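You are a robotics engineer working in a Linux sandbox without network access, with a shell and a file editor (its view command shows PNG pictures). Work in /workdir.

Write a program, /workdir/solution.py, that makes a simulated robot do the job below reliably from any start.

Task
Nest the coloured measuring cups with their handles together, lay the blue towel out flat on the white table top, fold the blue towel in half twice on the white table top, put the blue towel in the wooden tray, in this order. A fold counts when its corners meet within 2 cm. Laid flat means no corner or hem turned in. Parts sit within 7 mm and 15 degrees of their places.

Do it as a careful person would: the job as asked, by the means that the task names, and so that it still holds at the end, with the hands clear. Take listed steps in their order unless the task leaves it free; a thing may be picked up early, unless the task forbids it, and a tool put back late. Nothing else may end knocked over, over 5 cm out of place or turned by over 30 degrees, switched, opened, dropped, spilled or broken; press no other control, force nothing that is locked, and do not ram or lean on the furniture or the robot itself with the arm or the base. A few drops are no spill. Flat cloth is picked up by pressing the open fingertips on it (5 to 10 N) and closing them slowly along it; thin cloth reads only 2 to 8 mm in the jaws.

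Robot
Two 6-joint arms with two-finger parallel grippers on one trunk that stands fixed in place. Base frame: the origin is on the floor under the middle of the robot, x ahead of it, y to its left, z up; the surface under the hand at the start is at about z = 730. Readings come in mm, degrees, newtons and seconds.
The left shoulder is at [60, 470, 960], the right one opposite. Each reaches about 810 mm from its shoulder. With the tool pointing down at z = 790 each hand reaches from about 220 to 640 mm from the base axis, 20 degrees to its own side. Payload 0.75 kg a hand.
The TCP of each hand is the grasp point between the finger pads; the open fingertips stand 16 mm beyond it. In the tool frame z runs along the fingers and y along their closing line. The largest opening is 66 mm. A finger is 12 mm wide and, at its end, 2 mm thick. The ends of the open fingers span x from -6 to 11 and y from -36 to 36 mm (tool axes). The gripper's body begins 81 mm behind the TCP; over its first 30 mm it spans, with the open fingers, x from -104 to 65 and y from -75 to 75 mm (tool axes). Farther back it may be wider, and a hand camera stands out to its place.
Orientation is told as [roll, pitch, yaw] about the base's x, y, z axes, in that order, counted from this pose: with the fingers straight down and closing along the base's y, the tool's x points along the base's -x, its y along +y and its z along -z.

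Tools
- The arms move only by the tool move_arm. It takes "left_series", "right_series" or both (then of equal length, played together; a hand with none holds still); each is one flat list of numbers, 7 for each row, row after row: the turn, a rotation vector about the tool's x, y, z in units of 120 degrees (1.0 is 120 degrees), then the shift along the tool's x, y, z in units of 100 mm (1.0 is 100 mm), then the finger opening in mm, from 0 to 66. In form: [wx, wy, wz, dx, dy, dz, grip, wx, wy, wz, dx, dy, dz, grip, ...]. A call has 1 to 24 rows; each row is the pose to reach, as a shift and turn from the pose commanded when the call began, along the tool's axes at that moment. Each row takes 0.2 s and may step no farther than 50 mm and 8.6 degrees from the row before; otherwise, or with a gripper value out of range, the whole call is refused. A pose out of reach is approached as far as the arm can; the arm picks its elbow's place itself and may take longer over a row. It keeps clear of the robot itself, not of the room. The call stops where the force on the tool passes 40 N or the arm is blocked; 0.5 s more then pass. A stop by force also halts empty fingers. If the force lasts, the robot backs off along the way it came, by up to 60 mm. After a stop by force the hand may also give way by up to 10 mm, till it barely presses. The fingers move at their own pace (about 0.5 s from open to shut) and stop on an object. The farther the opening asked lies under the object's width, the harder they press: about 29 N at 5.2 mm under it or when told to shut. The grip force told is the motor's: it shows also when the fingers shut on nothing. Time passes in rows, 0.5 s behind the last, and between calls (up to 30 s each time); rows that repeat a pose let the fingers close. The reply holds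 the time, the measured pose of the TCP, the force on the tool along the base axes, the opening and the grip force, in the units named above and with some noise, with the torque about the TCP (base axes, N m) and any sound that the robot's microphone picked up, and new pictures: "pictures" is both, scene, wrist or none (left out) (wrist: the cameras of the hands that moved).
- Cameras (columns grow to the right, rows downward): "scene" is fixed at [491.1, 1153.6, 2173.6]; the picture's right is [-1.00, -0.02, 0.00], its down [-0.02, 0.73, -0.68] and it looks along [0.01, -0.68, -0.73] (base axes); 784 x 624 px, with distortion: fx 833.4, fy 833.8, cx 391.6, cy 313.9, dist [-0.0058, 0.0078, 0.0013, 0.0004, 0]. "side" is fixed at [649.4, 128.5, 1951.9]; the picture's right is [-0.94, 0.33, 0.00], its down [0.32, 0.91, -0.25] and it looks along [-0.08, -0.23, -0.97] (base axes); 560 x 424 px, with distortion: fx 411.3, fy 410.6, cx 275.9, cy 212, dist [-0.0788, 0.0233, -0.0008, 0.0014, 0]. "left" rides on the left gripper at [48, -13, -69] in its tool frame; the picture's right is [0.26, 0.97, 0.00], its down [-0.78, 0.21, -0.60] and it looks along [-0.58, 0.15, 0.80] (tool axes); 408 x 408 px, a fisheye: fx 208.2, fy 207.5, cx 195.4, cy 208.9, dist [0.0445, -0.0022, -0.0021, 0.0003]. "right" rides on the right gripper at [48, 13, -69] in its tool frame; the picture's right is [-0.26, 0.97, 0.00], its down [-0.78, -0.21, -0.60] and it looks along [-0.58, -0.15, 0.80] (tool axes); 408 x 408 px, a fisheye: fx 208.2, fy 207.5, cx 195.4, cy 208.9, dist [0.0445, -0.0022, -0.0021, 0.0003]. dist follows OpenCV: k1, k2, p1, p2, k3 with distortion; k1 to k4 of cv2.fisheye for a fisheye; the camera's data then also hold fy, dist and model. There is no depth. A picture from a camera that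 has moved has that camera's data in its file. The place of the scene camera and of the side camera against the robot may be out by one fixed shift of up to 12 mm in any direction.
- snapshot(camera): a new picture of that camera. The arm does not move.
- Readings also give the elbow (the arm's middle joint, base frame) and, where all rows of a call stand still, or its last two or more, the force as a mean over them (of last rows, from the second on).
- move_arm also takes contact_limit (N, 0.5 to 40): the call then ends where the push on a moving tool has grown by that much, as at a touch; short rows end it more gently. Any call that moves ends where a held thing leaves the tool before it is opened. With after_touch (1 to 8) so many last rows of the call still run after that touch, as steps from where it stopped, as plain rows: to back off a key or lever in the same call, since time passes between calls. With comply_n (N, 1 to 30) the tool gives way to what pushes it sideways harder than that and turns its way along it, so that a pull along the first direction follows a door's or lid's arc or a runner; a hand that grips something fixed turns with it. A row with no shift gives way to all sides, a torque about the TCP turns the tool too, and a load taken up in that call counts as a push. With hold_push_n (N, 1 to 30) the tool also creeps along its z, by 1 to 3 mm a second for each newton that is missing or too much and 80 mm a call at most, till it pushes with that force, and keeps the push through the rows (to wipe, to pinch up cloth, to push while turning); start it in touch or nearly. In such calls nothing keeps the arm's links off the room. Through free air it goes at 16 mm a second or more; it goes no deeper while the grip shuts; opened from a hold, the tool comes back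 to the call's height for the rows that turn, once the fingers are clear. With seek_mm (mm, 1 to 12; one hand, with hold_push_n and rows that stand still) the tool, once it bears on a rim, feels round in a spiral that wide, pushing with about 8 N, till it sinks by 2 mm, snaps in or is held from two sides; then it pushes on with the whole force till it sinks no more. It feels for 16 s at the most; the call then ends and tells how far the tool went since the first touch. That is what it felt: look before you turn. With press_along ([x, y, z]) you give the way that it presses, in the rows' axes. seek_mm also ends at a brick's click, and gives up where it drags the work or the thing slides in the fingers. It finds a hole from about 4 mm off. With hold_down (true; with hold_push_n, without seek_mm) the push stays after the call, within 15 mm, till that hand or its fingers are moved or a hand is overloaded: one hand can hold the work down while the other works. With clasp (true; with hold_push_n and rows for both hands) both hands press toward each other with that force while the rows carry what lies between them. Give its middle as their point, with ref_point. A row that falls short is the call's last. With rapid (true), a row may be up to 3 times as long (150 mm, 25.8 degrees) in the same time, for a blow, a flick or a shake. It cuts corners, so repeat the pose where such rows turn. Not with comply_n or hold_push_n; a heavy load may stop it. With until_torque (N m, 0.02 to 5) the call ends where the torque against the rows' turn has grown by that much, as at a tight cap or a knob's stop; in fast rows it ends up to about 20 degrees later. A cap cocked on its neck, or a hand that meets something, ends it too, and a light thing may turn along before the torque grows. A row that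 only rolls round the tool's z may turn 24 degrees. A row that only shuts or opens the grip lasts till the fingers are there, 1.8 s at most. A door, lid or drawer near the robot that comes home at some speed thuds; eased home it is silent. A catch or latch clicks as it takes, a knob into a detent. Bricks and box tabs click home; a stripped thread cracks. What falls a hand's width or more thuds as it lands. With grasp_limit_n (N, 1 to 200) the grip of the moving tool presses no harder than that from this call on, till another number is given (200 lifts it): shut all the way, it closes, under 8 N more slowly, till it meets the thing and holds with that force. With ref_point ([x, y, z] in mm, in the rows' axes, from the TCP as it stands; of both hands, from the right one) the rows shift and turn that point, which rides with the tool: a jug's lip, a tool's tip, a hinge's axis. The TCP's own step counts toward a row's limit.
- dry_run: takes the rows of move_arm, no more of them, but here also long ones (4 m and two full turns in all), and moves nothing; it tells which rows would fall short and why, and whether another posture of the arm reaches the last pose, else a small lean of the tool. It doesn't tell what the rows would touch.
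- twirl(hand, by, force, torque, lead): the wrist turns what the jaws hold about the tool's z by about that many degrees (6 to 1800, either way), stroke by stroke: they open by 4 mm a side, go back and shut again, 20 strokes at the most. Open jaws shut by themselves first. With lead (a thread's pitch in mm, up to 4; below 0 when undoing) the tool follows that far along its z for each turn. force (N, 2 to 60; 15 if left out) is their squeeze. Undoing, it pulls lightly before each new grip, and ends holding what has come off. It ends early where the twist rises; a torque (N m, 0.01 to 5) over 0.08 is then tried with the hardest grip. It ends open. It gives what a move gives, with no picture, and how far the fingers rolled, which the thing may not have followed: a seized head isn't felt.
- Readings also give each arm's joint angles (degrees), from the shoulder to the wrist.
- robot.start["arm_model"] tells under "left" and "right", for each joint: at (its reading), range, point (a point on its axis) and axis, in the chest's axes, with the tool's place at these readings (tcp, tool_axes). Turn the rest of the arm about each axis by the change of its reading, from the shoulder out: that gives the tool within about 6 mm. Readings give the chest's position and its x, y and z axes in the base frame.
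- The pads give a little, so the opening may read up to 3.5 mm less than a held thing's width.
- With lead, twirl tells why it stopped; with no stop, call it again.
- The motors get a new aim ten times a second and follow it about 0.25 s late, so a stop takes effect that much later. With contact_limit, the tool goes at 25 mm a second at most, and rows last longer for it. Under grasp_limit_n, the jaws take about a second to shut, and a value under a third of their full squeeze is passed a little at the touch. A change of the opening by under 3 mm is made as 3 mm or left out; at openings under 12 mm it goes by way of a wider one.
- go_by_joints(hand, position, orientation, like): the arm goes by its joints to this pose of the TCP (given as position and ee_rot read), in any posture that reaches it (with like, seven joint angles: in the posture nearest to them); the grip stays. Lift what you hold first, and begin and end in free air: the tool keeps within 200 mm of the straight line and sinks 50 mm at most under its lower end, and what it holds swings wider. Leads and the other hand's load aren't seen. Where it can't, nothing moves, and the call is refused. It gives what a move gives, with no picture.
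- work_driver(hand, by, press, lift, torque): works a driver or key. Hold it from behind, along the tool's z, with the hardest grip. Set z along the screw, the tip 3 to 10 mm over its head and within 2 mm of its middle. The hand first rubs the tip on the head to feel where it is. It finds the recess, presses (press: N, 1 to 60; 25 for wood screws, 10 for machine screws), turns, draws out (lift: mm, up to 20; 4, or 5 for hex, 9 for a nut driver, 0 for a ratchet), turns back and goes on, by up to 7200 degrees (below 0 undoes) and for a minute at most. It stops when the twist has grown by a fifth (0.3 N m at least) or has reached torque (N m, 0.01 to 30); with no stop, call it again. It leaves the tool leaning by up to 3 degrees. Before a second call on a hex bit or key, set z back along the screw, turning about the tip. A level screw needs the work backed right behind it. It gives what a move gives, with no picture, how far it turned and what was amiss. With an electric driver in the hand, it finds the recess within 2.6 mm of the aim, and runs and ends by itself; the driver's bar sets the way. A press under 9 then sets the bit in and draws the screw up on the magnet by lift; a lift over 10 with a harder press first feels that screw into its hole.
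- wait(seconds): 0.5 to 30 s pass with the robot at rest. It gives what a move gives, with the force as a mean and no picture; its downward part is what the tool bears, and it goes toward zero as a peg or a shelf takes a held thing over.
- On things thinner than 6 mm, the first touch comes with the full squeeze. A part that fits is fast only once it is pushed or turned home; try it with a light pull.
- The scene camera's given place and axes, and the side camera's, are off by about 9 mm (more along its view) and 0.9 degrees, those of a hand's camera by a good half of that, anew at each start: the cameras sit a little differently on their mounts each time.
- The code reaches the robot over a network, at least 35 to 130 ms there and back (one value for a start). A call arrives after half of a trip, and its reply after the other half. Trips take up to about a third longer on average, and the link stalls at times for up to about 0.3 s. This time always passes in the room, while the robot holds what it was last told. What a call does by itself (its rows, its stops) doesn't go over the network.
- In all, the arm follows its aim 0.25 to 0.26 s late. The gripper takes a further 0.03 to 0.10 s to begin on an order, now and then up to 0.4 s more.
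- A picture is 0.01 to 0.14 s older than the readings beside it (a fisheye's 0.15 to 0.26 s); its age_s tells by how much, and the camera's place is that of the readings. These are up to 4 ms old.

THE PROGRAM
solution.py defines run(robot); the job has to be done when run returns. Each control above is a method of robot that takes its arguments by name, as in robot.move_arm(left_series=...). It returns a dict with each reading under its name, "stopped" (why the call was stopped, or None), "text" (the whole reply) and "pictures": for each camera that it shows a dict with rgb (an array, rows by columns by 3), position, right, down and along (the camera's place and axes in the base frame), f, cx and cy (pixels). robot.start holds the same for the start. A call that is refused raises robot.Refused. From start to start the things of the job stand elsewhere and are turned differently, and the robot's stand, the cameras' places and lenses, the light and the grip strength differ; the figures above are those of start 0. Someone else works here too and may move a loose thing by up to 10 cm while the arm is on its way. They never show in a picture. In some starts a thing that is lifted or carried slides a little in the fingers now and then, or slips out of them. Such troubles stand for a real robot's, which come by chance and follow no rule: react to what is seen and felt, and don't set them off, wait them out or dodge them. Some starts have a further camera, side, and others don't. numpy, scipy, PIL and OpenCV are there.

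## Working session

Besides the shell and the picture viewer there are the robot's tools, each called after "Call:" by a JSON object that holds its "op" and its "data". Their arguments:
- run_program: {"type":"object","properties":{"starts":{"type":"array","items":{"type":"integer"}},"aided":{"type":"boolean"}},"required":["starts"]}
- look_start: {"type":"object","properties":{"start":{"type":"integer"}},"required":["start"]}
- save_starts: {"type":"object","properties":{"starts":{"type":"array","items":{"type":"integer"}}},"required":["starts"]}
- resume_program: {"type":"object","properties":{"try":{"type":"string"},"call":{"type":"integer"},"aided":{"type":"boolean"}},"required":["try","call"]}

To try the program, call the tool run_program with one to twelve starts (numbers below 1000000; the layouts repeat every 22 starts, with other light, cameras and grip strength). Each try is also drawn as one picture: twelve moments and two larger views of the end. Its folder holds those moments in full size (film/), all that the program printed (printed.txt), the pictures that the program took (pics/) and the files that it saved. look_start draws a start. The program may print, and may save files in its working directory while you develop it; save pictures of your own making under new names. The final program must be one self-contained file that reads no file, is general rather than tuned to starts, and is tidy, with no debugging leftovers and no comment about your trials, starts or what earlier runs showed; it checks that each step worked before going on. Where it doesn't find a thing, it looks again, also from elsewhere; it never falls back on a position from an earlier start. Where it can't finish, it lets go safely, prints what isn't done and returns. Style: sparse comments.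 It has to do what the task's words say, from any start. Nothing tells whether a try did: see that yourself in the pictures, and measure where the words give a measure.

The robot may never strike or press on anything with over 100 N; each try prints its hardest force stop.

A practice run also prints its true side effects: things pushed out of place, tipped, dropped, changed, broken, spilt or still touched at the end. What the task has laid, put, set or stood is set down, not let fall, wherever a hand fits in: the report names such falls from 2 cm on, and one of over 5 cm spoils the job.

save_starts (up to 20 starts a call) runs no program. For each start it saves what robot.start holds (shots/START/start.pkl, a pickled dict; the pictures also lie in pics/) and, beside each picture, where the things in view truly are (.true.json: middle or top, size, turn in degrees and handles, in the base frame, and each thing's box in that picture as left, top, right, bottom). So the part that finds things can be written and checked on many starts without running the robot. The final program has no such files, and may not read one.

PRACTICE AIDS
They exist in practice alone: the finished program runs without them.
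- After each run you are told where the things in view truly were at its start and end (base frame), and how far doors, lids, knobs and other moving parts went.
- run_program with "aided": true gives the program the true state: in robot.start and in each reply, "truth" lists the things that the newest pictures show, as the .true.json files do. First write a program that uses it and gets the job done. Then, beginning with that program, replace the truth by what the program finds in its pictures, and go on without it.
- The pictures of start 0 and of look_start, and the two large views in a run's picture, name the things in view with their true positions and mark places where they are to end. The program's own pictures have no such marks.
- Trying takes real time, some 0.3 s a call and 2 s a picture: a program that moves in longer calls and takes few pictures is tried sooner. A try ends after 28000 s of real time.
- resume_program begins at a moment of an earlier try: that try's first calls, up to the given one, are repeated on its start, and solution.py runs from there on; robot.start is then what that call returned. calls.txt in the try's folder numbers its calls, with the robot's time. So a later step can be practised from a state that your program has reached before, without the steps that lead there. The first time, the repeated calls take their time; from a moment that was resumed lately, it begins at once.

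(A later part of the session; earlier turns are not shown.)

```bash
cd /workdir && wc -l src/*.py dev/e1.py dev/devlib.py && cat src/p7_towel.py
```

```text
   152 src/p1_geom.py
   262 src/p2_arm.py
   343 src/p3_sight.py
   413 src/p4_cups.py
   198 src/p5_cloth.py
   117 src/p6_hands.py
   540 src/p7_towel.py
    25 src/p9_run.py
    59 dev/e1.py
   114 dev/devlib.py
  2223 total


# ---------------------------------------------------------------- spreading, folding and stowing the towel

class Fold:
    """A fold made by pinching both ends of its crease, lifting, and laying the doubled towel down again.

    The crease ends up at place, with the cloth trailing toward the given bearing.
    Stations are distances from place, heights, and rolls of the hands.
    """

    def __init__(self, opening, push, insets, place, trailing, leans, stations):
        self.opening, self.push, self.insets = opening, push, insets
        self.place, self.trailing, self.leans, self.stations = at(place, TABLE), trailing, leans, stations


FOLDS = [Fold(50, 5.0, (19, 19), (335, -76), -8, (10, 5),
              [(190, 230, 10), (275, 225, 15), (255, 202, 15), (215, 190, 15), (185, 173, 15), (140, 140, 20),
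               (70, 70, 25), (20, 10, 28)]),
         Fold(66, 4.0, (17, 30), (405, -85), 75, (24, 18),
              [(100, 150, 10), (195, 145, 15), (180, 126, 15), (145, 113, 15), (115, 96, 18), (70, 62, 22), (20, 12, 22)])]
SIZES = [(WIDTH - 7, LENGTH - 7), (LENGTH / 2 - 6, WIDTH - 2), (LENGTH / 2, WIDTH / 2)]
HANG = 262.0


class Towel:
    def __init__(self, rig, cups):
        self.rig, self.cups = rig, cups
        self.sides = {rig.left: 1, rig.right: -1}
        self.tray = self.heights = self.near = None
        self.middle = -90.0
        self.laid = []
        self.misses = self.trails = self.lays = 0
        self.style, self.scoop = (55, -12, False, 0, 'air'), (42, 5, 80)  # DEBUG

    # What is where

    def look_at_tray(self, pictures=1):
        """Finds the tray and notes how high things stand on the table. Returns the pictures."""
        rig, arm, views = self.rig, self.rig.right, []
        arm.grip = OPEN
        place = at((450, -470), 0) if self.tray is None else self.tray[:3, 3]
        for aside in ((0, -70), (90, 0), (-90, 0), (0, 150)):
            bring(rig, {arm: outstretched(arm, fingertips(at(place[:2] + aside, TABLE + 270), 90))})
            views += rig.look(arm)
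            tray = find_tray(views)
            if tray is not None:
                self.tray = tray
                if len(views) >= pictures and norm((tray[:3, 3] - place)[:2]) < 45 + 100 * (len(views) > 1):
                    break
        if self.tray is None:
            raise Trouble("the tray is not to be seen")
        outside = (np.abs(carry(inv(self.tray), MAP)[..., :2]) - np.array(TRAY[:2]) / 2).max(-1)
        self.heights = np.float32(np.where(outside > 0, 0, np.where(outside > -12, TRAY[2], TRAY_FLOOR)))
        for cup in self.cups:
            for point, radius in zip(*cup.footprint()):
                self.heights[norm((MAP - point)[..., :2]) < radius] = cup.foot + cup.height - TABLE
        lane, ys = self.heights[:, np.abs(MAP[0, :, 0] - 430) < 150].any(1), MAP[:, 0, 1]
        self.middle = (ys[lane & (ys < -90)].max(initial=-400) + ys[lane & (ys > -90)].min(initial=220)) / 2
        self.middle = np.clip(self.middle, -130, -55)
        return views

    def chart(self, *places):
        """Looks down from each of the places, which give a point and a yaw per arm."""
        views = []
        for place in places:
            for arm in place:
                arm.grip = OPEN
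            bring(self.rig, {arm: outstretched(arm, fingertips(at(point, TABLE + 235), yaw)) for arm, (point, yaw) in place.items()})
            views += self.rig.look(*place)
        return Chart(views)

    def scan(self):
        chart = self.chart(*[{arm: ((x, self.middle + 15 + side * aside), -10 * side) for arm, side in self.sides.items()}
                             for x, aside in ((335, 150), (490, 170))])
        self.near = near_edge(chart.views) if self.near is None else self.near
        return chart

    def touches(self, T):
        points = carry(T, HAND)
        heights = on_map(cv2.dilate(self.heights, disc(7)), points[None])[0]
        return ((heights > TRAY_FLOOR) & (points[:, 2] < TABLE + heights + 8)).any()

    # Taking hold and letting go

    def pinch_pose(self, arm, point, yaw, slack=20, flips=(0,)):
        """The easiest pose for a pinch at point whose ridge runs about along yaw, or None."""
        options = []
        point = at(point, TABLE + min(TRAY_FLOOR, on_map(self.heights, point[None, None])[0, 0]))
        for twist in range(-slack, slack + 1, 10):
            for flip in flips:
                for lean in (0, 10, -10, 20, -20, 28, -28, 35, -35):
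                    T = fingertips(point, yaw + twist + flip, lean)
                    if strain(arm, T) < 578 and clearance(T) > 0:
                        options.append((abs(lean) + abs(twist) + 0.1 * flip + 0.6 * max(0, strain(arm, T) - 550), T))
        for _, T in sorted(options, key=lambda option: option[0]):
            qs = [reach_for(arm, shifted(T, UP * h)) for h in (0, 80)]
            if all(q is not None and arm.room(q) > 2 and q[4] > 12 for q in qs) and not self.touches(T):
                return T
        return None

    def bite(self, chart, corner):
        """The point nearest to the corner at which both fingertips are on the cloth; farther in after a miss."""
        inward = heading(corner.inward)
        across = np.cross(UP, inward) * (PINCH / 2 + 3)
        for inset in range(34, 60, 3):
            point = corner.tip + inward * inset
            if on_map(chart.mask, np.array([[point - across, point + across]])).all():
                break
        return point + inward * 5 * (self.misses % 4)

    def pinch(self, poses, slides=None, opening=PINCH):
        rig, slides = self.rig, slides or {arm: 0 * UP for arm in poses}
        hover(rig, poses, opening)
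        alight(rig, poses)
        rub(rig, slides, 0, PRESS + 1.5 * (self.misses % 3))
        print('   shut', [(arm.name, tip_of(poses[arm]).round(), arm.width, round(tip_of(arm.tool())[2] - TABLE, 1), arm.offset) for arm in poses])  # DEBUG
        self.misses += 1
        if not all(arm.holds() for arm in poses):
            rub(rig, {arm: -by for arm, by in slides.items()}, opening)
            raise Trouble("a pinch missed the towel")
        sweep(rig, [{arm: shifted(arm.wanted(), UP * h) for arm in poses} for h in (8, 25, 70)], 35)
        self.misses = 0

    def withdraw(self, arms):
        """Opens the hands that are low and lifts them clear."""
        arms = [arm for arm in arms if tip_of(arm.wanted())[2] < TABLE + 110]
        if arms:
            self.rig.fingers(arms, PINCH)
            self.rig.follow({arm: [outstretched(arm, shifted(arm.wanted(), UP * h)) for h in (25, 100)] for arm in arms})

    def retried(self, arm, attempt):
        """Lets one hand try up to three times while the other keeps its hold."""
        for retries in (2, 1, 0):
            try:
                return attempt()
            except Trouble as trouble:
                if not retries or not any(other.holds() for other in self.rig.arms if other is not arm):
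                    raise
                print(trouble)
                self.withdraw([arm])

    def let_go(self):
        """Lays down whatever the hands still hold and lifts them clear."""
        rig, paths = self.rig, {}
        holding = [arm for arm in rig.arms if arm.holds()]
        self.withdraw([arm for arm in rig.arms if arm not in holding])
        if len(holding) == 1:
            park(rig, rig.left if holding[0] is rig.right else rig.right)
        for arm in holding:
            spot = tip = tip_of(arm.wanted())
            if tip[2] > TABLE + 130:
                aside = 180 if len(holding) == 2 else 80
                spot = at(tip[:2].clip((320, self.middle - aside), (520, self.middle + aside)), 0)
            low = TABLE + 18 + on_map(cv2.dilate(self.heights, disc(45)), spot[None, None])[0, 0]
            yaw = bearing(arm.wanted()[:3, 1]) - 90
            paths[arm] = [outstretched(arm, fingertips(at(spot, z), yaw)) for z in ((tip[2] + low) / 2, low)]
        if holding:
            rig.follow(paths, step=25)
            self.withdraw(holding)

    # From a heap to a bare hem

    def grab(self, chart):
        """Pinches the heap with the right hand, by a corner if it can. Else the left hand draws it nearer."""
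        rig = self.rig
        corners = sorted(chart.corners, key=lambda corner: -corner.tip[1] - 100 * corner.square)
        spots = [(self.bite(chart, corner), corner.inward) for corner in corners]
        inside = MAP[cv2.erode(chart.mask, disc(20)) > 0][::60]
        spots += [(point, 45) for point in inside[norm(inside - rig.right.shoulder).argsort()]]
        twist = (0, 35, -35, 70)[self.misses % 4]
        for arm, other in (rig.arms[::-1], rig.arms):
            for point, yaw in spots[self.misses // 2:] + spots:
                grasp = self.pinch_pose(arm, point, yaw + twist, slack=60)
                if grasp is not None:
                    park(rig, other)
                    self.pinch({arm: grasp})
                    if arm is rig.left:
                        sweep(rig, [{arm: outstretched(arm, fingertips(np.array([380, -60, TABLE + 250]), -45))}])
                    return
        raise Trouble("the towel is out of reach")

    def trail(self):
        """Hangs the towel from the right hand and draws it out so that its lowest corner trails. Returns its length."""
        rig, left, right = self.rig, self.rig.left, self.rig.right
        top = np.array([360, 88, TABLE + 535])
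        bring(rig, {right: outstretched(right, fingertips(np.array([380, -120, TABLE + 300]), 20, 20, 50))})
        sweep(rig, [{right: fingertips(top, 60, 80)}], 30)
        left.grip = OPEN
        bring(rig, {left: fingertips(np.array([370, 320, TABLE + 140]), -92, 40)})
        length = hanging_length(rig.look(left)[0], tip_of(right.tool()))
        note(rig.robot, 'hang', length=length, tip=tip_of(right.tool()))  # DEBUG
        scale = np.clip(length + 30, 320, 520)
        sweep(rig, [{right: outstretched(right, fingertips(np.array([x, top[1] - scale * run, TABLE + scale * height]), yaw, 22))}
                    for x, run, height, yaw in ((358, 0.04, 0.94, 65), (355, 0.21, 0.8, 75), (350, 0.58, 0.51, 90), (340, 0.94, 0.21, 90))])
        return length

    def take_end(self):
        """Pinches the trailing corner with the left hand."""
        left = self.rig.left
        chart = self.chart({left: ((310, 0), 0)}, {left: ((390, -60), 0)})
        corner = max(chart.corners, key=lambda corner: corner.tip[1], default=None)
        if corner is None:
            raise Trouble("the towel's lowest corner is not to be seen")
        note(self.rig.robot, 'end', corner=corner.__dict__)  # DEBUG
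        grasp = self.pinch_pose(left, self.bite(chart, corner), corner.inward, slack=40)
        if grasp is None:
            raise Trouble("the towel's lowest corner is out of reach")
        self.pinch({left: grasp})

    def take_hem(self):
        """Pinches the far end of the long hem that starts in the left hand. Returns the hem, or None if it is covered."""
        right = self.rig.right
        chart = self.chart({right: ((310, self.middle - 150), 10)}, {right: ((350, self.middle - 20), 20)})
        held = at(tip_of(self.rig.left.tool()), TABLE) + 28 * heading(90)
        options = [(chart.hem(held, corner.tip), corner) for corner in chart.corners
                   if 370 < norm(corner.tip - held) < 460 and corner.tip[0] < held[0] - 120]
        score, corner = max(options, key=lambda option: option[0], default=(0, None))
        note(self.rig.robot, 'hem', score=score, held=held, corner=corner and corner.__dict__)  # DEBUG
        grips = self.corner_grips(chart, {right: corner}, corner.tip - held) if score > 0.6 else None
        if grips is None:
            return None
        self.pinch(*grips)
        return corner.tip - held

    def double_over(self, chart):
        """Lays the towel out doubled along a diagonal, which bares a long hem, and opens it by that hem."""
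        rig, left, right = self.rig, self.rig.left, self.rig.right
        self.laid = []
        self.grab(chart)
        if not right.holds():
            return self.let_go()
        length = self.trail()
        self.trails += 1
        if length < 480 - 20 * self.trails:
            return self.let_go()
        self.retried(left, self.take_end)
        self.trails = 0

        def pair(x, height, width):
            return {arm: outstretched(arm, fingertips(np.array([x, self.middle - 12 + side * width / 2, TABLE + height]), -90 * side, 10))
                    for arm, side in self.sides.items()}

        width = min(norm(tip_of(left.tool()) - tip_of(right.tool())), 410)
        sweep(rig, [pair(340, 240, width)], 25)
        width = tauten(rig, lambda width: pair(330, 320, width), width, 455, 18)
        self.drape_away(lambda x, height: pair(x, height, width), 235 if width > 385 else HANG)
        self.withdraw([right])
        hem = self.retried(right, self.take_hem)
        return self.withdraw([left]) if hem is None else self.lay_roughly(hem)

    # From a bare hem to a flat towel

    def hems(self, chart):
        """Long hems that lie on top: how promising each is, its corners from the left, and whether it is the near one."""
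        found = []
        for a, b in itertools.permutations(chart.corners, 2):
            if 335 < norm(b.tip - a.tip) < 455 and abs((b.tip - a.tip)[1]) > 200:
                score, near = chart.hem(a.tip, b.tip), b.tip[1] < a.tip[1]
                print('   hem', a.tip[:2], b.tip[:2], round(score, 2), a.square, b.square, round(chart.bulge(a.tip, b.tip)))  # DEBUG
                if score > 0.6:
                    score += 2 * (a.square and b.square) - chart.bulge(a.tip, b.tip) / 20
                    score -= 0.3 * (self.laid[-1:] == [near]) + 2.5 * (self.laid[-3:] == [near] * 3)
                    found.append((score, (a, b) if near else (b, a), near))
        return sorted(found, key=lambda option: -option[0])

    @staticmethod
    def crease_lean(arm, point, yaw):
        return next((lean for lean in range(20, 36, 2) if strain(arm, fingertips(point, yaw, lean)) < 556), 36)

    def threshold(self):
        """The least x at which the hands may start to lay the towel away from the robot."""
        return max(self.near - 20, 225)

    def site(self, near):
        """The middle of the place for the flat towel, and the bearing of its short sides."""
        free, taken = (cv2.distanceTransform(np.uint8(mask), cv2.DIST_L2, 5) * CELL for mask in (self.heights == 0, self.heights > 0))
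        free -= taken
        s, t = np.meshgrid(np.linspace(-WIDTH / 2, WIDTH / 2 + 60 * near, 12), [-LENGTH / 2, LENGTH / 2])
        best = -math.inf, None
        for angle in (-12, -8, -4, 0) if near else (-4, 0):
            d, n = heading(angle), heading(angle + 90)
< truncated lines 295-299 >
... for arm, side in self.sides.items()}
                ends = {arm: fingertips(end, angle, self.crease_lean(arm, end, angle)) for arm, end in ends.items()}
                far_corner = norm((middle + WIDTH / 2 * d + LENGTH / 2 * n - self.rig.left.shoulder)[:2])
                margins = np.array([on_map(free, sides).min(), 15 + on_map(free, camera[None, None]).min(),
                                    sides[..., 0].min() - self.near + 15, max(10, 655 - far_corner), 99 if near else x - self.threshold() - 180,
                                    590 - max(strain(arm, T) for arm, T in ends.items()), 20 + 2 * clearance(ends[self.rig.left]), -45 - y])
                best = max(best, (-np.exp(-margins / 10).sum(), (middle, angle)), key=lambda option: option[0])
        return best[1]

    def corner_grips(self, chart, corners, hem):
        """Pinches that raise a ridge into each corner, and the slides that keep the hem from stretching; or None."""
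        poses, slides = {}, {}
        for arm, corner in corners.items():
            poses[arm] = self.pinch_pose(arm, self.bite(chart, corner), corner.inward, 30, (0, 180))
            if poses[arm] is None:
                return None
            slides[arm] = heading(corner.inward) * min(22, abs(wrap(corner.inward - bearing(self.sides[arm] * hem))) / 2)
        return poses, slides

    def holding(self, hem, middle, angle, slack):
        """The distance at which the hands about stretch the hem, and their poses as they carry it across the given place."""
        rig, d, n = self.rig, heading(angle), heading(angle + 90)
        yaws = {arm: side * np.clip(side * (yaw_at(arm, arm.wanted()) + wrap(angle - 90 - bearing(hem))), -170, 100)
                for arm, side in self.sides.items()}

        def pair(s, height, width, tilt=0):
            return {arm: outstretched(arm, tilted(fingertips(middle + s * d + side * width / 2 * n + UP * height, yaws[arm]), tilt, angle))
                    for arm, side in self.sides.items()}

        return norm(tip_of(rig.left.wanted()) - tip_of(rig.right.wanted())) + np.clip(LENGTH - 7 - norm(hem), 0, slack), pair

    def drape_away(self, pair, hang):
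        """Lays hanging cloth down from the table's near edge on. pair gives the hands' poses for an x and a height."""
        start = self.threshold()
        sweep(self.rig, [pair(start, 1.25 * hang)], 30)
        sweep(self.rig, [pair(start + x, height) for x, height in draping(hang, hang + 65)])

    def lay_roughly(self, hem):
        """Lays the towel away from the robot by the corners in the hands, which leaves the other two clean."""
        rig = self.rig
        width, pair = self.holding(hem, np.array([0, self.middle, TABLE]), 0, 10)
        self.laid.append(False)
        self.used = 'rough'  # DEBUG
        sweep(rig, [pair(370, 200, width - 10)], 30)
        width = tauten(rig, lambda width: pair(400, 320, width), width - 6, width + 30, 9)
        self.drape_away(lambda x, height: pair(x, height, width), HANG)
        self.withdraw(rig.arms)

    def lay_flat(self, corners, near):
        """Lifts the towel by a clean hem and draws it down onto the table, hem first. Tells whether it could try."""
        rig, hem, poses, slides, inwards = self.rig, corners[1].tip - corners[0].tip, {}, {}, {}
        opening, margin, diagonal, tilt, release = self.style
        tilt *= near
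        middle, angle = self.site(near)
        for (arm, side), corner in zip(self.sides.items(), corners):
            twist = math.copysign(45, wrap(bearing(side * hem) - corner.inward))
            along, inward = heading(corner.inward + twist), heading(corner.inward - twist * (not diagonal))
            point = corner.apex + (not diagonal) * 11 * along + (margin - 3 - 2 * diagonal + opening / 2) * inward
            poses[arm] = self.pinch_pose(arm, point, corner.inward + twist * (1 + diagonal), 0, (0, 180))
            slides[arm] = along * (along @ inward) * opening / 2
            inwards[arm] = heading(angle - 90 * side - twist * (2 - diagonal))
            if poses[arm] is None:
                return False
        hang = WIDTH - (opening + margin) * (0.707 if diagonal else 1)
        self.used = self.style, near  # DEBUG
        self.pinch(poses, slides, opening)
        width, pair = self.holding(hem, middle, angle, 50)
        self.laid.append(near)
        self.lays += 1
        way, d, n = -1 if near else 1, heading(angle), heading(angle + 90)
        sweep(rig, [pair(30 * way, 200, width - 10)], 30)
        width = tauten(rig, lambda width: pair(60 * near, 320, width), width - 6, width + 5, 11)
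        if near:
            start = next(s for s in range(290, 0, -10) if norm((middle + s * d + width / 2 * n - rig.left.shoulder)[:2]) < 735)
        else:
            start = middle[0] - self.threshold()
        end, over = hang - WIDTH / 2 - 10 * (release == 'tug'), max(margin, 0) * (not diagonal)
        sweep(rig, [pair(-way * start, 1.2 * hang, width)], 30)
        rig.note(rig.robot.wait(seconds=0.7))
        probe(rig, 'hanging', 'scene')  # DEBUG
        sweep(rig, [pair(way * (s - start), height, width, way * tilt * np.clip(1.5 - 2 * height / hang, 0, 1))
                    for s, height in draping(hang, start + end + over)])
        for arm in rig.arms:
            arm.trim()
        sweep(rig, [pair(way * (end + over), 15 if release == 'air' else 10, width, way * tilt),
                    pair(way * end, 15 if release == 'air' else 3, width)], 6)
        probe(rig, 'landed', 'left')  # DEBUG
        wide, drift, push = dict(air=(45, 12, 0), tug=(55, -18, 4), rub=(opening + 8, 6, 4))[release]
        rub(rig, {arm: way * drift * d - inwards[arm] * wide / 2 for arm in rig.arms}, wide, push)
        if release == 'tug':
            stroke(rig, {arm: [outstretched(arm, shifted(arm.wanted(), way * s * d)) for s in range(5, 36, 5)] for arm in rig.arms}, [wide] * 7, push)
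        rise(rig, rig.arms)
        return True

    def spread(self, chart):
        """Takes one step toward a flat towel. A hem that hung free in one lay is clean for the next."""
        if len(self.laid) < 9 and not self.trails and chart.area > 0.4 * LENGTH * WIDTH:
            for _, corners, near in self.hems(chart):
                if all(corner.square for corner in corners) and self.misses % 4 < 3 and self.lay_flat(corners, near):
                    return
                hem = corners[1].tip - corners[0].tip
                grips = self.corner_grips(chart, dict(zip(self.rig.arms, corners)), hem)
                if grips is not None:
                    self.pinch(*grips)
                    return self.lay_roughly(hem)
        return self.double_over(chart)

    def close_up(self, arm, corner):
        """A pose from which the hand's camera sees the corner from near by."""
        for yaw in np.array([0, -45, 45, -90, 90, -135, 135]) * self.sides[arm]:
            T = outstretched(arm, fingertips(corner - 45 * heading(yaw) + UP * 55, yaw))
            if clearance(T) > 0 and not self.touches(T) and reach_for(arm, T) is not None:
                return T
        return outstretched(arm, fingertips(corner + UP * 135, 0))

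    def corner_views(self, box):
        rig, views = self.rig, []
        for corners in ((box[3], box[2]), (box[0], box[1])):
            poses = {arm: self.close_up(arm, corner) for arm, corner in zip(rig.arms, corners)}
            bring(rig, {arm: shifted(T, UP * 60) for arm, T in poses.items()})
            rig.follow({arm: [T] for arm, T in poses.items()})
            views += rig.look(*rig.arms)
            rig.follow({arm: [shifted(T, UP * 60)] for arm, T in poses.items()})
        return views

    def lies_flat(self, chart):
        """A white corner looks blunt from afar, so a doubtful one is looked at from near by."""
        leeway = 2 * max(0, self.lays - 10)
        error, blunt = chart.flaws(*SIZES[0])
        if error > 12 + leeway or blunt > 17 + leeway or chart.area < (0.95 - leeway / 400) * LENGTH * WIDTH:
            return False
        return blunt < 7 + leeway or Chart(chart.views + self.corner_views(chart.rectangle())).flaws(*SIZES[0])[1] < 8.5 + leeway

    # Folding

    def fold(self, chart, fold):
        """Halves the towel from left to right."""
        rig, box = self.rig, chart.rectangle()
        ends = np.array([box[0] + box[1], box[2] + box[3]]) / 2
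        along = unit(ends[1] - ends[0])
        aside = np.cross(UP, along)
        stripe = math.copysign(6.5, dark_stripe(chart.shade, ends.mean(0) - 35 * along, aside, along))
        ends += np.outer([fold.insets[0], -fold.insets[1]], along)
        width = norm(ends[1] - ends[0])
        leans = [self.crease_lean(arm, end, bearing(along)) for arm, end in zip(rig.arms, ends)]
        leans[0] = max(leans[0], leans[1] - 6)

        def bar(centre, height, trailing, roll, leans):
            return {arm: tilted(fingertips(centre + side * width / 2 * heading(trailing + 90) + UP * height,
                                           trailing + 180 + 90 * side, side * lean), roll, trailing)
                    for (arm, side), lean in zip(self.sides.items(), leans)}

        # The checks, seen from near by, mark the middle line more finely than the outline does.
        hover(rig, bar(ends.mean(0), 0, bearing(aside), 0, leans), fold.opening)
        shade = mosaic(rig.look(*rig.arms), blueness, TABLE + 2)[0]
        shifts = np.array([dark_stripe(shade, end, aside, way * along) for end, way in zip(ends, (1, -1))]) - stripe
        ends += np.outer(((shifts + CHECKS / 2) % CHECKS - CHECKS / 2).clip(-9, 9), aside)
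        middle, lying = ends.mean(0), bearing(ends[1] - ends[0]) + 90
        note(rig.robot, 'crease', ends=ends, shifts=shifts, stripe=stripe, box=box)  # DEBUG
        alight(rig, bar(middle, 0, lying, 0, leans))
        still = {arm: 0 * UP for arm in rig.arms}
        rub(rig, still, 0, fold.push)
        probe(rig, 'shut', 'left', 'right')  # DEBUG
        if not all(arm.holds() and arm.width < 8 for arm in rig.arms):
            rub(rig, still, fold.opening, fold.push)
            rise(rig, rig.arms)
            raise Trouble("the crease did not come up between the fingers")
        d, (s, height, roll) = heading(fold.trailing), fold.stations[0]
        stations = [bar(middle, h, lying, 0, leans) for h in (10, 40, height - 12)]
        stations.append(bar(fold.place + s * d, height, (lying + fold.trailing) / 2, roll, (25, 15)))
        stations += [bar(fold.place + s * d, height, fold.trailing, roll, fold.leans) for s, height, roll in fold.stations[1:]]
        stations = [{arm: outstretched(arm, T) for arm, T in station.items()} for station in stations]
        sweep(rig, stations[:5])
        probe(rig, 'hanging', 'scene')  # DEBUG
        sweep(rig, stations[5:], 15)
        probe(rig, 'landed', 'scene')  # DEBUG
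        rig.fingers(rig.arms, 24)
        rig.follow({arm: [outstretched(arm, shifted(T, UP * height - s * d)) for s, height in ((22, 14), (34, 70))]
                    for arm, T in stations[-1].items()}, step=15)

    # Stowing

    def stow(self, box):
        """Takes the folded towel by the middle of its spine and draws it over the rim into the tray."""
        rig, arm = self.rig, self.rig.right
        depth, push, high = self.scoop
        inward = bearing(box[2] - box[1]) + 90
        pin = (box[1] + box[2]) / 2 + depth * heading(inward)
        park(rig, rig.left)
        self.look_at_tray()
        hover(rig, {arm: scooping(pin, inward, OPEN)}, OPEN)
        alight(rig, {arm: scooping(pin, inward, OPEN)})
        openings = steps(OPEN, 0)
        stroke(rig, {arm: [shifted(scooping(pin, inward, opening), UP * 2) for opening in openings]}, openings, push)
        probe(rig, 'scooped', 'right')  # DEBUG
        if not arm.holds():
            raise Trouble("the folded towel did not come up between the fingers")
        centre, across = self.tray[:3, 3], heading(yaw_of(self.tray) + 90)
        points = [pin + UP * 12, pin - 50 * heading(inward) + UP * 0.75 * high]
        points += [centre + s * across + UP * (height - TRAY_FLOOR) for s, height in
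                   ((210, high), (100, high), (40, max(50, 0.65 * high)), (-10, 35), (depth - 80, TRAY_FLOOR + 12))]
        tail, stations = pin + 90 * heading(inward), []
        for start, end in zip(points, points[1:]):
            for point in np.linspace(start, end, math.ceil(norm(end - start) / 14), endpoint=False):
                inward = bearing(tail - point)
                tail = point + 90 * heading(inward)
                stations.append({arm: outstretched(arm, scooping(point, inward, 0))})
        k = next(k for k, station in enumerate(stations) if (tip_of(station[arm]) - centre) @ across < 215)  # DEBUG
        sweep(rig, stations[:k]); probe(rig, 'dragged', 'scene'); stations = stations[k:]  # DEBUG
        sweep(rig, stations)
        pin = at(points[-1], centre[2])
        rig.lower({arm: scooping(pin, inward, 0)}, [12, 3])
        probe(rig, 'landed', 'right')  # DEBUG
        openings = steps(6, 26)
        stroke(rig, {arm: [shifted(scooping(pin, inward, opening), UP * 3) for opening in openings]}, openings, 1)
        rig.move(arm, *[shifted(arm.wanted(), UP * height - s * heading(inward)) for s, height in ((0, 10), (12, 30), (25, 80))], step=12)

    def stowed(self):
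        """Tells whether the towel lies folded within the tray, and returns what is seen of it."""
        chart = Chart(self.look_at_tray(2), TABLE + TRAY_FLOOR + 3)
        inside = chart.whole and (np.abs(carry(inv(self.tray), chart.outline)[:, :2]) < np.array(TRAY[:2]) / 2 - 5).all()
        return inside and self.folded(chart, 2), chart

    @staticmethod
    def folded(chart, folds):
        error, blunt = chart.flaws(*SIZES[folds])
        return error < 15 and blunt < 17

    def finish(self):
        folds = None
        self.look_at_tray()
        for _ in range(45):
            try:
                chart = self.scan()
                if not chart.whole:
                    chart = Chart(chart.views + self.look_at_tray(2))
                if not chart.found:
                    raise Trouble("the towel is not to be seen")
                stages = () if folds is None or on_map(self.heights, chart.outline[None]).any() else range(max(folds, 1), min(folds + 2, 3))
                folds = next((stage for stage in stages if self.folded(chart, stage)), None)
                if folds is None and self.lies_flat(chart):
                    folds, self.laid = 0, []
                if folds is None:
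                    self.spread(chart)
                elif folds < 2:
                    self.fold(chart, FOLDS[folds])
                else:
                    self.stow(chart.rectangle())
                    if self.stowed()[0]:
                        return
            except Trouble as trouble:
                print(trouble)
                self.let_go()
        raise Trouble("the towel is not folded in the tray")
```

```bash
cd /workdir && cat src/p6_hands.py
```

```text
# ---------------------------------------------------------------- handling cloth

PINCH = 50.0
PRESS = 5.0


def fingertips(point, yaw, lean=0.0, toward=None):
    """The tool's pose that has the ends of its fingers at point."""
    return hand_pose(point + UP * 6 * abs(math.sin(math.radians(lean))), yaw, lean, toward) @ pose((-PAD, 0, -TIP))


def tip_of(T):
    return carry(T, (PAD, 0, TIP))


def yaw_at(arm, T):
    """The hand's yaw, counted the way its wrist has turned to it."""
    azimuth = bearing(T[:3, 3] - arm.shoulder)
    return azimuth + wrap(bearing(T[:3, 1]) - 90 - azimuth)


def tilted(T, angle, toward):
    """Turns the tool about its fingertips so that they point more toward the given bearing."""
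    return pose(tip_of(T), turn(angle * heading(toward - 90))) @ pose(-tip_of(T)) @ T


def outstretched(arm, T):
    """Leans the tool away from the shoulder as far as the reach demands."""
    toward = bearing(tip_of(T) - arm.shoulder)
    for angle in range(max(0, int(tip_of(T)[2] - arm.shoulder[2]) // 6), 112, 2):
        if strain(arm, tilted(T, angle, toward)) < 563:
            break
    return tilted(T, angle, toward)


def scooping(pin, inward, opening):
    """One fingertip on the folded towel at pin, the other on the table outside its edge."""
    opening = max(opening, 6)
    roll = min(20, math.degrees(math.asin(min(1, 6 / opening))))
    between = -math.cos(math.radians(roll)) * heading(inward) + math.sin(math.radians(roll)) * UP
    return tilted(fingertips(pin + between * opening / 2, inward - 90), roll, inward)


def stroke(rig, paths, openings, push):
    """Presses the fingertips down while they slide through the poses and the openings."""
    aims, grips = {}, {}
    for arm, path in paths.items():
        goals = [arm.goal]
        for T in path:
            goals.append(arm.solve(T, goals[-1]))
            if goals[-1] is None:
                raise Trouble(f"the {arm.name} hand cannot reach {T[:3, 3].round()}")
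        aims[arm] = arm.aims(goals[:1], push / 2) + arm.aims(goals[:1] * 2 + goals[1:], push)
        grips[arm] = np.r_[[arm.grip] * 3, openings]
    rig.send(aims, grips, landed=True)


def steps(start, end):
    """Openings from start to end, in steps that the gripper makes properly."""
    return np.linspace(start, end, int(abs(end - start) / 4.9) + 1)[1:]


def rub(rig, slides, opening, push=PRESS):
    """Opens or shuts the fingers along the cloth while each hand slides by the given amount."""
    openings = steps(next(iter(slides)).grip, opening)
    shares = np.arange(1, len(openings) + 1) / len(openings)
    stroke(rig, {arm: [shifted(arm.wanted(), by * s) for s in shares] for arm, by in slides.items()}, openings, push)


def hover(rig, poses, opening):
    for arm in poses:
        arm.grip = opening
    bring(rig, {arm: shifted(T, UP * 80) for arm, T in poses.items()})
    rig.follow({arm: [shifted(T, UP * h) for h in (55, 38)] for arm, T in poses.items()})


def alight(rig, poses):
    """Comes down from hovering until the fingertips just touch."""
    rig.lower(poses, [20, 10, 2], step=4.6)


def bring(rig, poses):
    goals = {arm: reach_for(arm, T) for arm, T in poses.items()}
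    if any(q is None for q in goals.values()):
        raise Trouble("a place is out of reach")
    rig.travel(goals)


def rise(rig, arms, height=70.0):
    rig.follow({arm: [shifted(arm.wanted(), UP * h) for h in (8, 25, height)] for arm in arms})


def sweep(rig, stations, step=20.0):
    """Takes the hands through a list of stations, each a pose per arm, and checks that they still hold."""
    rig.follow({arm: [station[arm] for station in stations] for arm in stations[0]}, step=step)
    if not all(arm.holds() for arm in stations[0]):
        raise Trouble("the towel slipped")


def tauten(rig, pair, width, limit, step):
    """Draws the hands apart until the cloth holds them back. pair gives their poses for a width."""
    while True:
        sweep(rig, [pair(width)], 30)
        span = norm(tip_of(rig.left.tool()) - tip_of(rig.right.tool()))
        print('      span', round(width), round(width - span, 1), rig.left.force[1], rig.right.force[1])  # DEBUG
        if width - span > 8 or width >= limit:
            return min(width, span + 5)
        width = min(width + step, limit)


def draping(hang, run):
    """Distances and heights along which hanging cloth is laid so that its lower end trails all the time."""
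    heights = np.array([1.13, 1.03, 0.97, 0.915, 0.75, 0.5, 0.26, 0.1]) * hang
    trailing = np.array([0, 0, 0.12, 0.2, 0.445, 0.725, 0.91, 0.98]) * hang
    return list(zip(trailing + np.array([0, 0.2, 0.4, 0.6, 0.7, 0.8, 0.9, 0.95]) * (run - hang), heights))
```

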